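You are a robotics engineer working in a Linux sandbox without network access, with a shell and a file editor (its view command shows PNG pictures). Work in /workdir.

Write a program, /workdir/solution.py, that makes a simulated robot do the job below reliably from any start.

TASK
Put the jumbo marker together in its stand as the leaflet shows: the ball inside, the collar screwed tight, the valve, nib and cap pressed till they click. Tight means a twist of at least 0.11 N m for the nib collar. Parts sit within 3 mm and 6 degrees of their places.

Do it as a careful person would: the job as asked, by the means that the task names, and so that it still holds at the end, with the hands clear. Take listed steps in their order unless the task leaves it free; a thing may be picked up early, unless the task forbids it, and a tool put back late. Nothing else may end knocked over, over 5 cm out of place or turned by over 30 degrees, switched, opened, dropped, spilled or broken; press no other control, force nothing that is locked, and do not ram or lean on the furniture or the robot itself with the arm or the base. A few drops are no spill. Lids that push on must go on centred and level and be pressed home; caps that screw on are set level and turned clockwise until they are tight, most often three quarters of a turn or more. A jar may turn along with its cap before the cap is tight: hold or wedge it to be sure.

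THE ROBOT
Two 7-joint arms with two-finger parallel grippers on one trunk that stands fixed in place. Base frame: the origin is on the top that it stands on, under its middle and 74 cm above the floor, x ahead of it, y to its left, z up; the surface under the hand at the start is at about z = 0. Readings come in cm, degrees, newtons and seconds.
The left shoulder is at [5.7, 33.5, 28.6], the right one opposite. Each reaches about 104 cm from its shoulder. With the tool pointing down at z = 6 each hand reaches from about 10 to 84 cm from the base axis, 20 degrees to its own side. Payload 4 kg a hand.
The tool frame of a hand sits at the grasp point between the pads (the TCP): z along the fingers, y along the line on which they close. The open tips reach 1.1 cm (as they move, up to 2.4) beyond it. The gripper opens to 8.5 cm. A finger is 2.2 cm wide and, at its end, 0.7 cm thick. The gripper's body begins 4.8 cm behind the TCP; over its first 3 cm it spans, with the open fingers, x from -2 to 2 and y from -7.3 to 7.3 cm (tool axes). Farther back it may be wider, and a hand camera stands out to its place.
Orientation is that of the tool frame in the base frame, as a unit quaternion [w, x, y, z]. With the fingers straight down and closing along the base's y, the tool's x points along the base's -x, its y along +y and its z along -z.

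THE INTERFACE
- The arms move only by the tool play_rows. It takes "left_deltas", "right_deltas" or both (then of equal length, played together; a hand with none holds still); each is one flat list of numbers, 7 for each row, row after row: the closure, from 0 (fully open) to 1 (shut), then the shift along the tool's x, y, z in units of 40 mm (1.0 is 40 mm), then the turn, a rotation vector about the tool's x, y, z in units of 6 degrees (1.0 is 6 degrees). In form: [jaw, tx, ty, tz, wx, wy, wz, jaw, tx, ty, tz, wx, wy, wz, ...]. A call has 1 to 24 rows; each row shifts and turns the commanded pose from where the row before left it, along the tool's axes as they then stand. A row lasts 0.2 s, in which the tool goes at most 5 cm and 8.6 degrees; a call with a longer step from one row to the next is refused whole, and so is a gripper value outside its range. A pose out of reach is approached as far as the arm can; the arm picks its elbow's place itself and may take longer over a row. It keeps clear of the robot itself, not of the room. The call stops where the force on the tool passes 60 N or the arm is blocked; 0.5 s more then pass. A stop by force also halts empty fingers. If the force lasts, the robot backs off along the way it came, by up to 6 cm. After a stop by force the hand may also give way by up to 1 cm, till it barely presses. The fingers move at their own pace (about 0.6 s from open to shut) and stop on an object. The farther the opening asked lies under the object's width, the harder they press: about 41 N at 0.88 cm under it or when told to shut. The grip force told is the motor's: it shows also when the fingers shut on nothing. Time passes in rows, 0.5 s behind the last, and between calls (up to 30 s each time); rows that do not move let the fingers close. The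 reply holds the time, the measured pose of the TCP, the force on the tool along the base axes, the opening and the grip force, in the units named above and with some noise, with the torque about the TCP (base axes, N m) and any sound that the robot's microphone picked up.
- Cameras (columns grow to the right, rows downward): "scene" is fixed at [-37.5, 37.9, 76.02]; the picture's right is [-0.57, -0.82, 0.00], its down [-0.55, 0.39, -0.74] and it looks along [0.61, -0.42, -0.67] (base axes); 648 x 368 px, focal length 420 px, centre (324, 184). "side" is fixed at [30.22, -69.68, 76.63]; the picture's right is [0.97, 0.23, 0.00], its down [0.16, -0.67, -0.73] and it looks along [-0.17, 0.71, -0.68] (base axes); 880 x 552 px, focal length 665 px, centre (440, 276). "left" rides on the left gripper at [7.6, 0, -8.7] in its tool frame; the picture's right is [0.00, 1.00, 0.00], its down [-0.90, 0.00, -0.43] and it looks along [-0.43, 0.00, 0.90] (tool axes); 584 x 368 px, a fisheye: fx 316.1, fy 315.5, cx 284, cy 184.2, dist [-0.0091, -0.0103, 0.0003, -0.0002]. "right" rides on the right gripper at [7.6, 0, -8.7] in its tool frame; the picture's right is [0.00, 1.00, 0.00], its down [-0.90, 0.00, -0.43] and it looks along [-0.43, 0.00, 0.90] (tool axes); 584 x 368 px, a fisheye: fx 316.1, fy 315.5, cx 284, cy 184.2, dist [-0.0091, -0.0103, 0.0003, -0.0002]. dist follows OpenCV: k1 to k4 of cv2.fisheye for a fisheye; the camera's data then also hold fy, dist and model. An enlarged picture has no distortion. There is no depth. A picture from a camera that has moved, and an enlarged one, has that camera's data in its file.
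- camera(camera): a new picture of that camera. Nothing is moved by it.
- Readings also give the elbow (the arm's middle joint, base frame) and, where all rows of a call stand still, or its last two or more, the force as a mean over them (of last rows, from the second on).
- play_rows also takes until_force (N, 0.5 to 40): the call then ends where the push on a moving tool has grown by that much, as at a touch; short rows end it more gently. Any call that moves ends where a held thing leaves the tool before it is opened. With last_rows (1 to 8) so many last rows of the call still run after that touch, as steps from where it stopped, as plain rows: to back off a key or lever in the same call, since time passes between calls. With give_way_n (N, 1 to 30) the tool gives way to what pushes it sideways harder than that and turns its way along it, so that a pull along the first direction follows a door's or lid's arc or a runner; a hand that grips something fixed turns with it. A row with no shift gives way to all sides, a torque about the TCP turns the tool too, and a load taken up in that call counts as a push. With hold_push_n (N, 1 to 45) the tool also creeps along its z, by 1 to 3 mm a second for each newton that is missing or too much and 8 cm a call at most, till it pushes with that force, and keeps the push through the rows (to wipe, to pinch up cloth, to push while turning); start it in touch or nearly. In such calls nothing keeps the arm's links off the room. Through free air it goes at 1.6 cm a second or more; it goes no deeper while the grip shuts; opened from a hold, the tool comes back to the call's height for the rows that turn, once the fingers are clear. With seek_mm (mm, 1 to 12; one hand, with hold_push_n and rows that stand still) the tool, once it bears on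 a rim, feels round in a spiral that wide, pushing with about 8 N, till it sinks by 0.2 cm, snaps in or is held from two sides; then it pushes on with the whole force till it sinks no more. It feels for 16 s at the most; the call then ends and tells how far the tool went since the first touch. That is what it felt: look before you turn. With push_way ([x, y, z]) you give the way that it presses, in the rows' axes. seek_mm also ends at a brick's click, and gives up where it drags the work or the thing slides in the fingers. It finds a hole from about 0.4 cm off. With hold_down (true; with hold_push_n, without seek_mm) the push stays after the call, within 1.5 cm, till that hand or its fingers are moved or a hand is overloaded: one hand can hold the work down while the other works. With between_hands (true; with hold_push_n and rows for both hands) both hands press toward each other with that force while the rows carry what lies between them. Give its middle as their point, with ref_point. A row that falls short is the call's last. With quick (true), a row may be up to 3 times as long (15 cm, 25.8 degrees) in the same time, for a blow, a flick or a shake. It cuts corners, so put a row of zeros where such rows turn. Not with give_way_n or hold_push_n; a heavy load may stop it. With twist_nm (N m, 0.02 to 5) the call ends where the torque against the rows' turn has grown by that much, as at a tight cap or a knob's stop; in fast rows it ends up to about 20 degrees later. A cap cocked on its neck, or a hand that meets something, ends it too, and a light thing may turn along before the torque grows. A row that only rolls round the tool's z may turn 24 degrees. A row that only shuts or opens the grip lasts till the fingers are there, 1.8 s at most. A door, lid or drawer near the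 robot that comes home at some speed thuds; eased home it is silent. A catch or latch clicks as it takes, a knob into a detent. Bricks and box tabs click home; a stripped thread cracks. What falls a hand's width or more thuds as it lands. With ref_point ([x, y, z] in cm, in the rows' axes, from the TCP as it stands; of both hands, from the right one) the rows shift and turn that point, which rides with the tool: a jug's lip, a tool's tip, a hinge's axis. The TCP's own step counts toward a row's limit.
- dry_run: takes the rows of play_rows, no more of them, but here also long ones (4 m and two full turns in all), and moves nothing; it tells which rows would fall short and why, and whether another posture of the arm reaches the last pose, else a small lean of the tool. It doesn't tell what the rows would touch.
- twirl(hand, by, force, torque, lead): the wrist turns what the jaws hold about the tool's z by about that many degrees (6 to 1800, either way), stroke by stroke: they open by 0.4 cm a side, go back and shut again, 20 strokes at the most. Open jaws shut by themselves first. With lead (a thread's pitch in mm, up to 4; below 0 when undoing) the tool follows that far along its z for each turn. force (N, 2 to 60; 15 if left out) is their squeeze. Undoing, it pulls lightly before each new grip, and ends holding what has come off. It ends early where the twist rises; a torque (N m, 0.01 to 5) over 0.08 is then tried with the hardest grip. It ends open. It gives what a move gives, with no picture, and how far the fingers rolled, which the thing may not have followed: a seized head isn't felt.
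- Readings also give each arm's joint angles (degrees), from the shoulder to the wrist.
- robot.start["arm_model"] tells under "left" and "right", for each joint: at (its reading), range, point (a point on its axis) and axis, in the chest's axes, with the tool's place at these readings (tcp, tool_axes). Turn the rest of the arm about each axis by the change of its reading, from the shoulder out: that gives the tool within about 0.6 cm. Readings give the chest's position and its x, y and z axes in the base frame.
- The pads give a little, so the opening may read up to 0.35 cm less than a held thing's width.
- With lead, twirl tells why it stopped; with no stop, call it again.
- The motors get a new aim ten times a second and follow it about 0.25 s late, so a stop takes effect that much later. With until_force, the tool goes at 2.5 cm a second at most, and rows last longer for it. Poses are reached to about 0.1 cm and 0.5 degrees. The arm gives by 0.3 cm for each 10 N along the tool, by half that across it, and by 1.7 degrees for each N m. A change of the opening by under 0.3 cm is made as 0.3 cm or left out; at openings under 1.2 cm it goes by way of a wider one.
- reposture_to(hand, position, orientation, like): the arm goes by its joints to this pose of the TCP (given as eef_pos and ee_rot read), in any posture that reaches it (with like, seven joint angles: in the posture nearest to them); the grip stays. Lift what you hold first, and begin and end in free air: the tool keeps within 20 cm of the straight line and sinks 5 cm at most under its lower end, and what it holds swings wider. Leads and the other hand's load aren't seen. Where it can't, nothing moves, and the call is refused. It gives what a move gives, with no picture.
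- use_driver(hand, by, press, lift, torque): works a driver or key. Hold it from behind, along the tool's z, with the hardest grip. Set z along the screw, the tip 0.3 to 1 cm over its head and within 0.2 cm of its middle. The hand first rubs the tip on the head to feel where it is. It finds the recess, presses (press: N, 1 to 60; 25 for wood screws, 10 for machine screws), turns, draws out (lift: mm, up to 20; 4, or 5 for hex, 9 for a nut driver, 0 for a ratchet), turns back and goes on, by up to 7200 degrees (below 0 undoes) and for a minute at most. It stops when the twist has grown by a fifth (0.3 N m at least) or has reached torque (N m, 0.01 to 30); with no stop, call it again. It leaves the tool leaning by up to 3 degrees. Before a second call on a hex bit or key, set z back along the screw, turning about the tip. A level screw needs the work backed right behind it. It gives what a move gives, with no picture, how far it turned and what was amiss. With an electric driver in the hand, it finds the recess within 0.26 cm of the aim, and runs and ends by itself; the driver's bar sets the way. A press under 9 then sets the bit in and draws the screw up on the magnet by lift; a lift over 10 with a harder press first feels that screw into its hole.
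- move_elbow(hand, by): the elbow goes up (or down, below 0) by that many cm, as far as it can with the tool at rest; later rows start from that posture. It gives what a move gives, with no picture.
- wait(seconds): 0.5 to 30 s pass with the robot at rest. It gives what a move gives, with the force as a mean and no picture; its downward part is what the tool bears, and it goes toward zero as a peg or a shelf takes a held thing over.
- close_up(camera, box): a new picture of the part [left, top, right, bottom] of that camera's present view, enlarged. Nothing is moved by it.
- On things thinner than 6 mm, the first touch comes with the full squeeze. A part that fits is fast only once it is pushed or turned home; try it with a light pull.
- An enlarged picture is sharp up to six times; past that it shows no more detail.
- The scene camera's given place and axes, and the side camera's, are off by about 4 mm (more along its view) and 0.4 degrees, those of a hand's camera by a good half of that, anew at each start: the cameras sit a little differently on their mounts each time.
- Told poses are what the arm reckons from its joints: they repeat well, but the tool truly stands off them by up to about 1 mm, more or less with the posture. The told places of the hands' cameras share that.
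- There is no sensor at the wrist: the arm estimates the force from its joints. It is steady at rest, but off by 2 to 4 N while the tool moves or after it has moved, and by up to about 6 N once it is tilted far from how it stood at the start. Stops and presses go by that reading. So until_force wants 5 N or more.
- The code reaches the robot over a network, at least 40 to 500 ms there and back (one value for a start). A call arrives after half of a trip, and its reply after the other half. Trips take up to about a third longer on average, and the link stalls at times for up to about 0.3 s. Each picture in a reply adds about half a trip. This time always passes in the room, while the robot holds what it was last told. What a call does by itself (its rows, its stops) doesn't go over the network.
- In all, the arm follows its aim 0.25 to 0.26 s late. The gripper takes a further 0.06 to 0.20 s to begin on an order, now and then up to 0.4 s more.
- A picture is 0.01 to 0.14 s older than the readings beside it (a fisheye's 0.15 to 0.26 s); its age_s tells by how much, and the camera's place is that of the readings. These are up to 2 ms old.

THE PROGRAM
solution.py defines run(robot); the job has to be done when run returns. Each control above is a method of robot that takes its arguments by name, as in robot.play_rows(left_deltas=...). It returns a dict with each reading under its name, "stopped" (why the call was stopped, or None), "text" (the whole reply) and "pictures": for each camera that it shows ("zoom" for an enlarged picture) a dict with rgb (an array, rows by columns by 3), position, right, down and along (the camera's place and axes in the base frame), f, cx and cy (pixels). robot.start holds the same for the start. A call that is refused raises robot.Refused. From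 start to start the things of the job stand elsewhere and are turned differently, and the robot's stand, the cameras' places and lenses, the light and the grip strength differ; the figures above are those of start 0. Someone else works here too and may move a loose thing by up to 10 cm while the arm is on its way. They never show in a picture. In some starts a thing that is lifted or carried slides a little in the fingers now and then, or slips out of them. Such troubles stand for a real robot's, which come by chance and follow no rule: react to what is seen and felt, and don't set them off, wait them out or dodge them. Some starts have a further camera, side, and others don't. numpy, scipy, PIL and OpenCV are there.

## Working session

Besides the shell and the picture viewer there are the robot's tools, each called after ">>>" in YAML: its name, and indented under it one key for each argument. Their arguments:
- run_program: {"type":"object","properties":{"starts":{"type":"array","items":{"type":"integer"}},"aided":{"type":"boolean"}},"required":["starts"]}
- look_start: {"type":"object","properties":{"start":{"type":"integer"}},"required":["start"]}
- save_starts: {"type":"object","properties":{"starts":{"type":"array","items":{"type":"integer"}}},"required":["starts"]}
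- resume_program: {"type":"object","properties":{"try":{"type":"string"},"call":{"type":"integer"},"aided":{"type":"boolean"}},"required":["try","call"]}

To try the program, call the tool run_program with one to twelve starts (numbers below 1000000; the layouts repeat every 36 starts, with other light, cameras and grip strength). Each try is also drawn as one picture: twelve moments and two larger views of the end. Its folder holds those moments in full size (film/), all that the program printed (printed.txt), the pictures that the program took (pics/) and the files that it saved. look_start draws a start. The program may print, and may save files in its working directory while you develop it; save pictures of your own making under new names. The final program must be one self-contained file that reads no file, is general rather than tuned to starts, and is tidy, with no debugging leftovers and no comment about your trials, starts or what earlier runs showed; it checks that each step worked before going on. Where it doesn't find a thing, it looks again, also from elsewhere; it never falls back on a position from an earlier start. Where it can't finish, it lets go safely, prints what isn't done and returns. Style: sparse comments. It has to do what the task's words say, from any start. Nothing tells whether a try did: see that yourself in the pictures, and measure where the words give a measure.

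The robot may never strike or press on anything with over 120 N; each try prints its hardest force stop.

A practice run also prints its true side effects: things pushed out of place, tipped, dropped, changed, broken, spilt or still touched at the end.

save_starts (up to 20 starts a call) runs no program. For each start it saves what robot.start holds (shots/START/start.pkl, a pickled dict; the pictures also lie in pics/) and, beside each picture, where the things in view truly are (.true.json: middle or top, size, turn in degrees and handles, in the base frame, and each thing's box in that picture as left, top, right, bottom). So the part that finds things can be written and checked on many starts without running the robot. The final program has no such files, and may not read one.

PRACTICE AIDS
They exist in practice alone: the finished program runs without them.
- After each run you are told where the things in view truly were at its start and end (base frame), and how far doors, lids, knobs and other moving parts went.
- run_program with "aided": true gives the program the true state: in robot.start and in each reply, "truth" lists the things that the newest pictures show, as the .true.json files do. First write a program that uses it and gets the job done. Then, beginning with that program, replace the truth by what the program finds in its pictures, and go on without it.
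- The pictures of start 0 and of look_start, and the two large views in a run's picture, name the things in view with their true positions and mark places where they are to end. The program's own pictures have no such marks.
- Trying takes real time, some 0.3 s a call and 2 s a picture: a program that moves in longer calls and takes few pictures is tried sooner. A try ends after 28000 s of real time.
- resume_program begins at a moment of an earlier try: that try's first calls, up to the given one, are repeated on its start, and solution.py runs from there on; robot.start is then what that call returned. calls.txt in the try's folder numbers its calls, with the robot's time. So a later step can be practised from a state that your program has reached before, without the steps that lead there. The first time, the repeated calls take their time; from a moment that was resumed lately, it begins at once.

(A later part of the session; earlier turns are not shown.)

View /tmp/a.png

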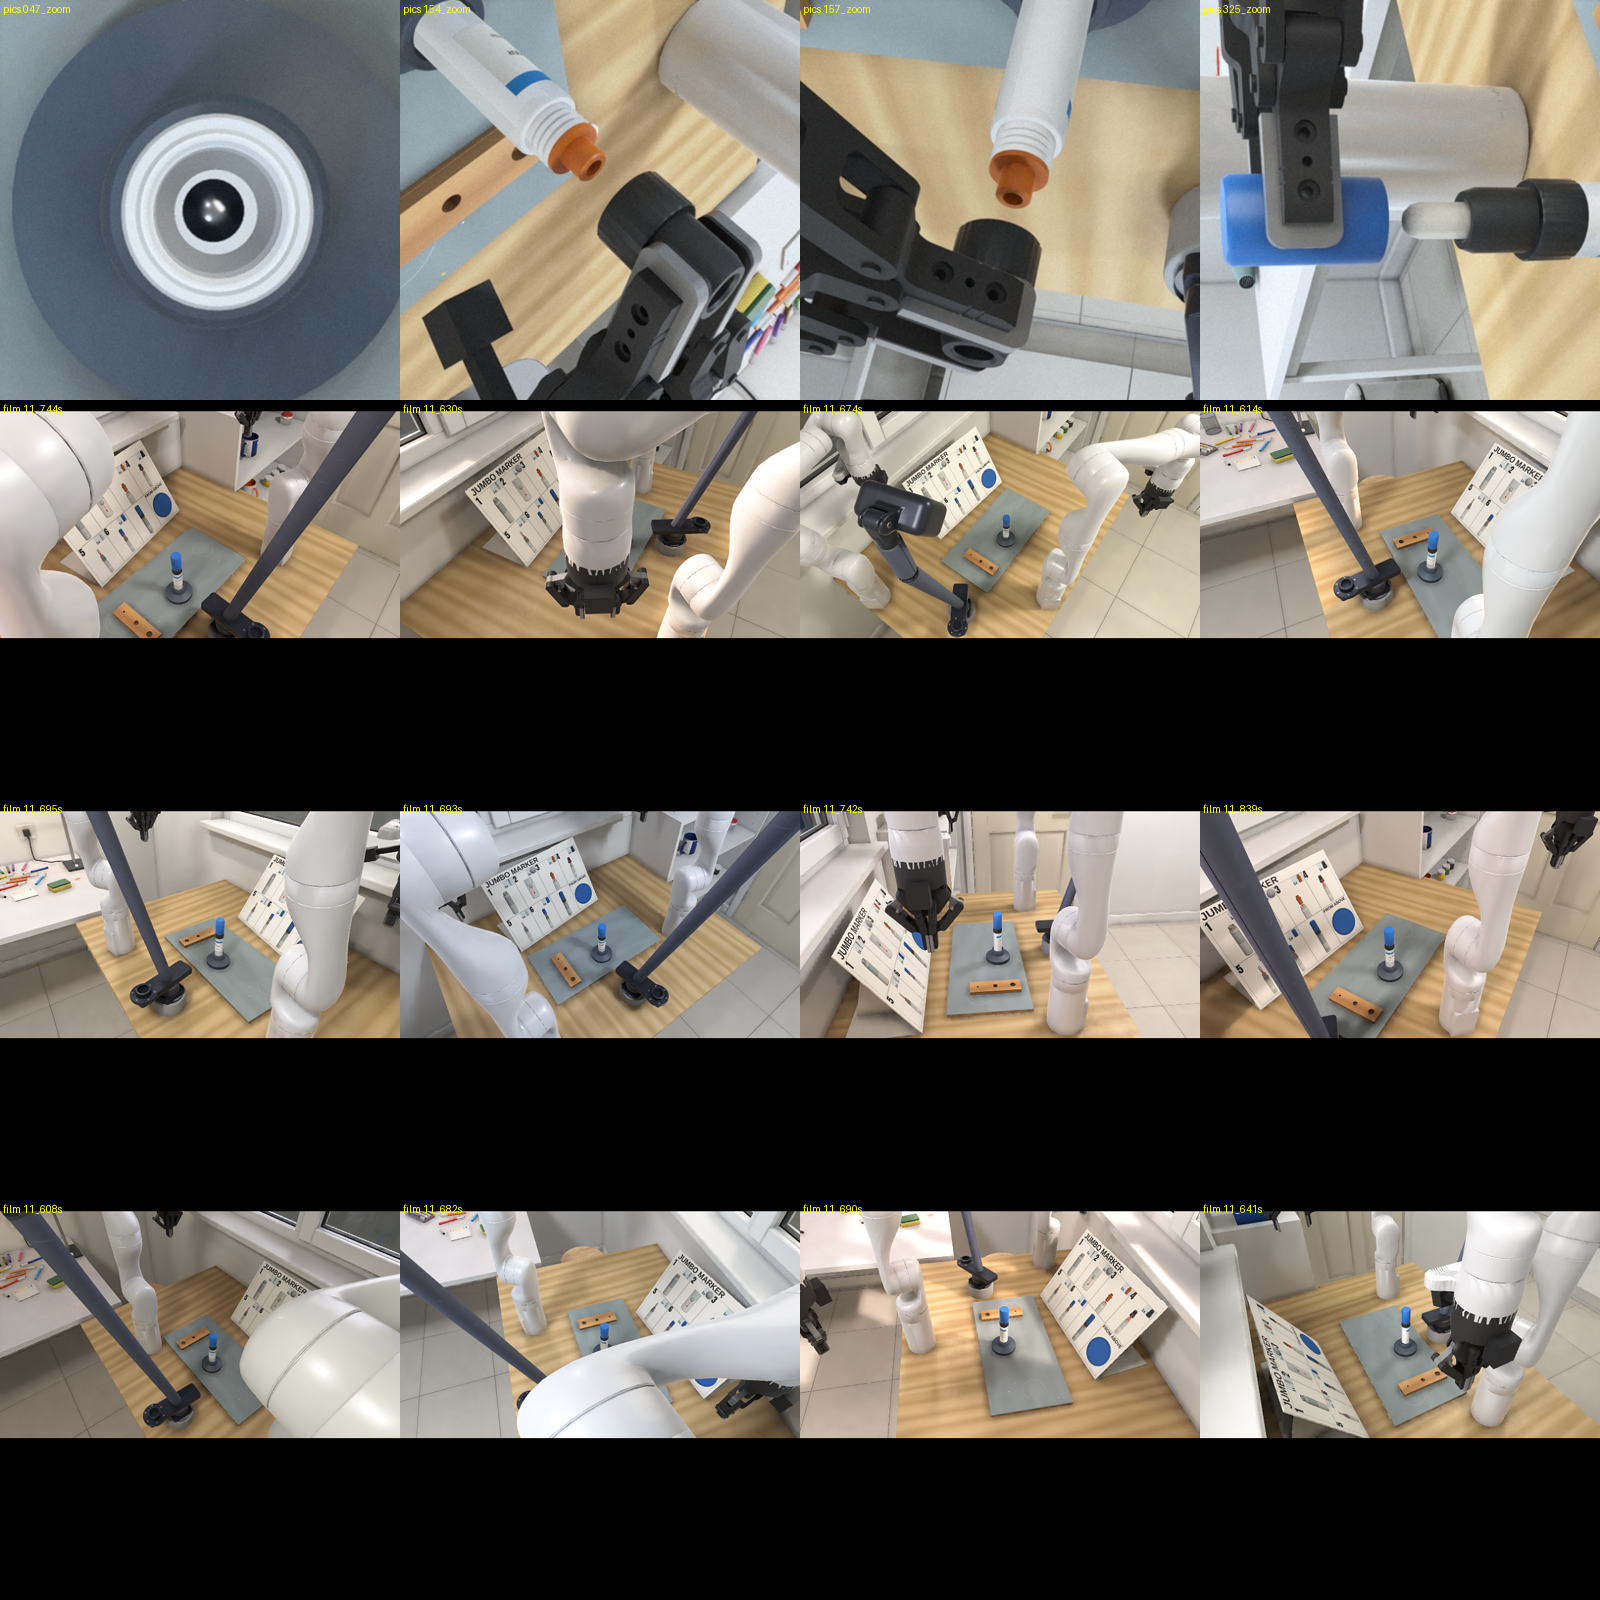

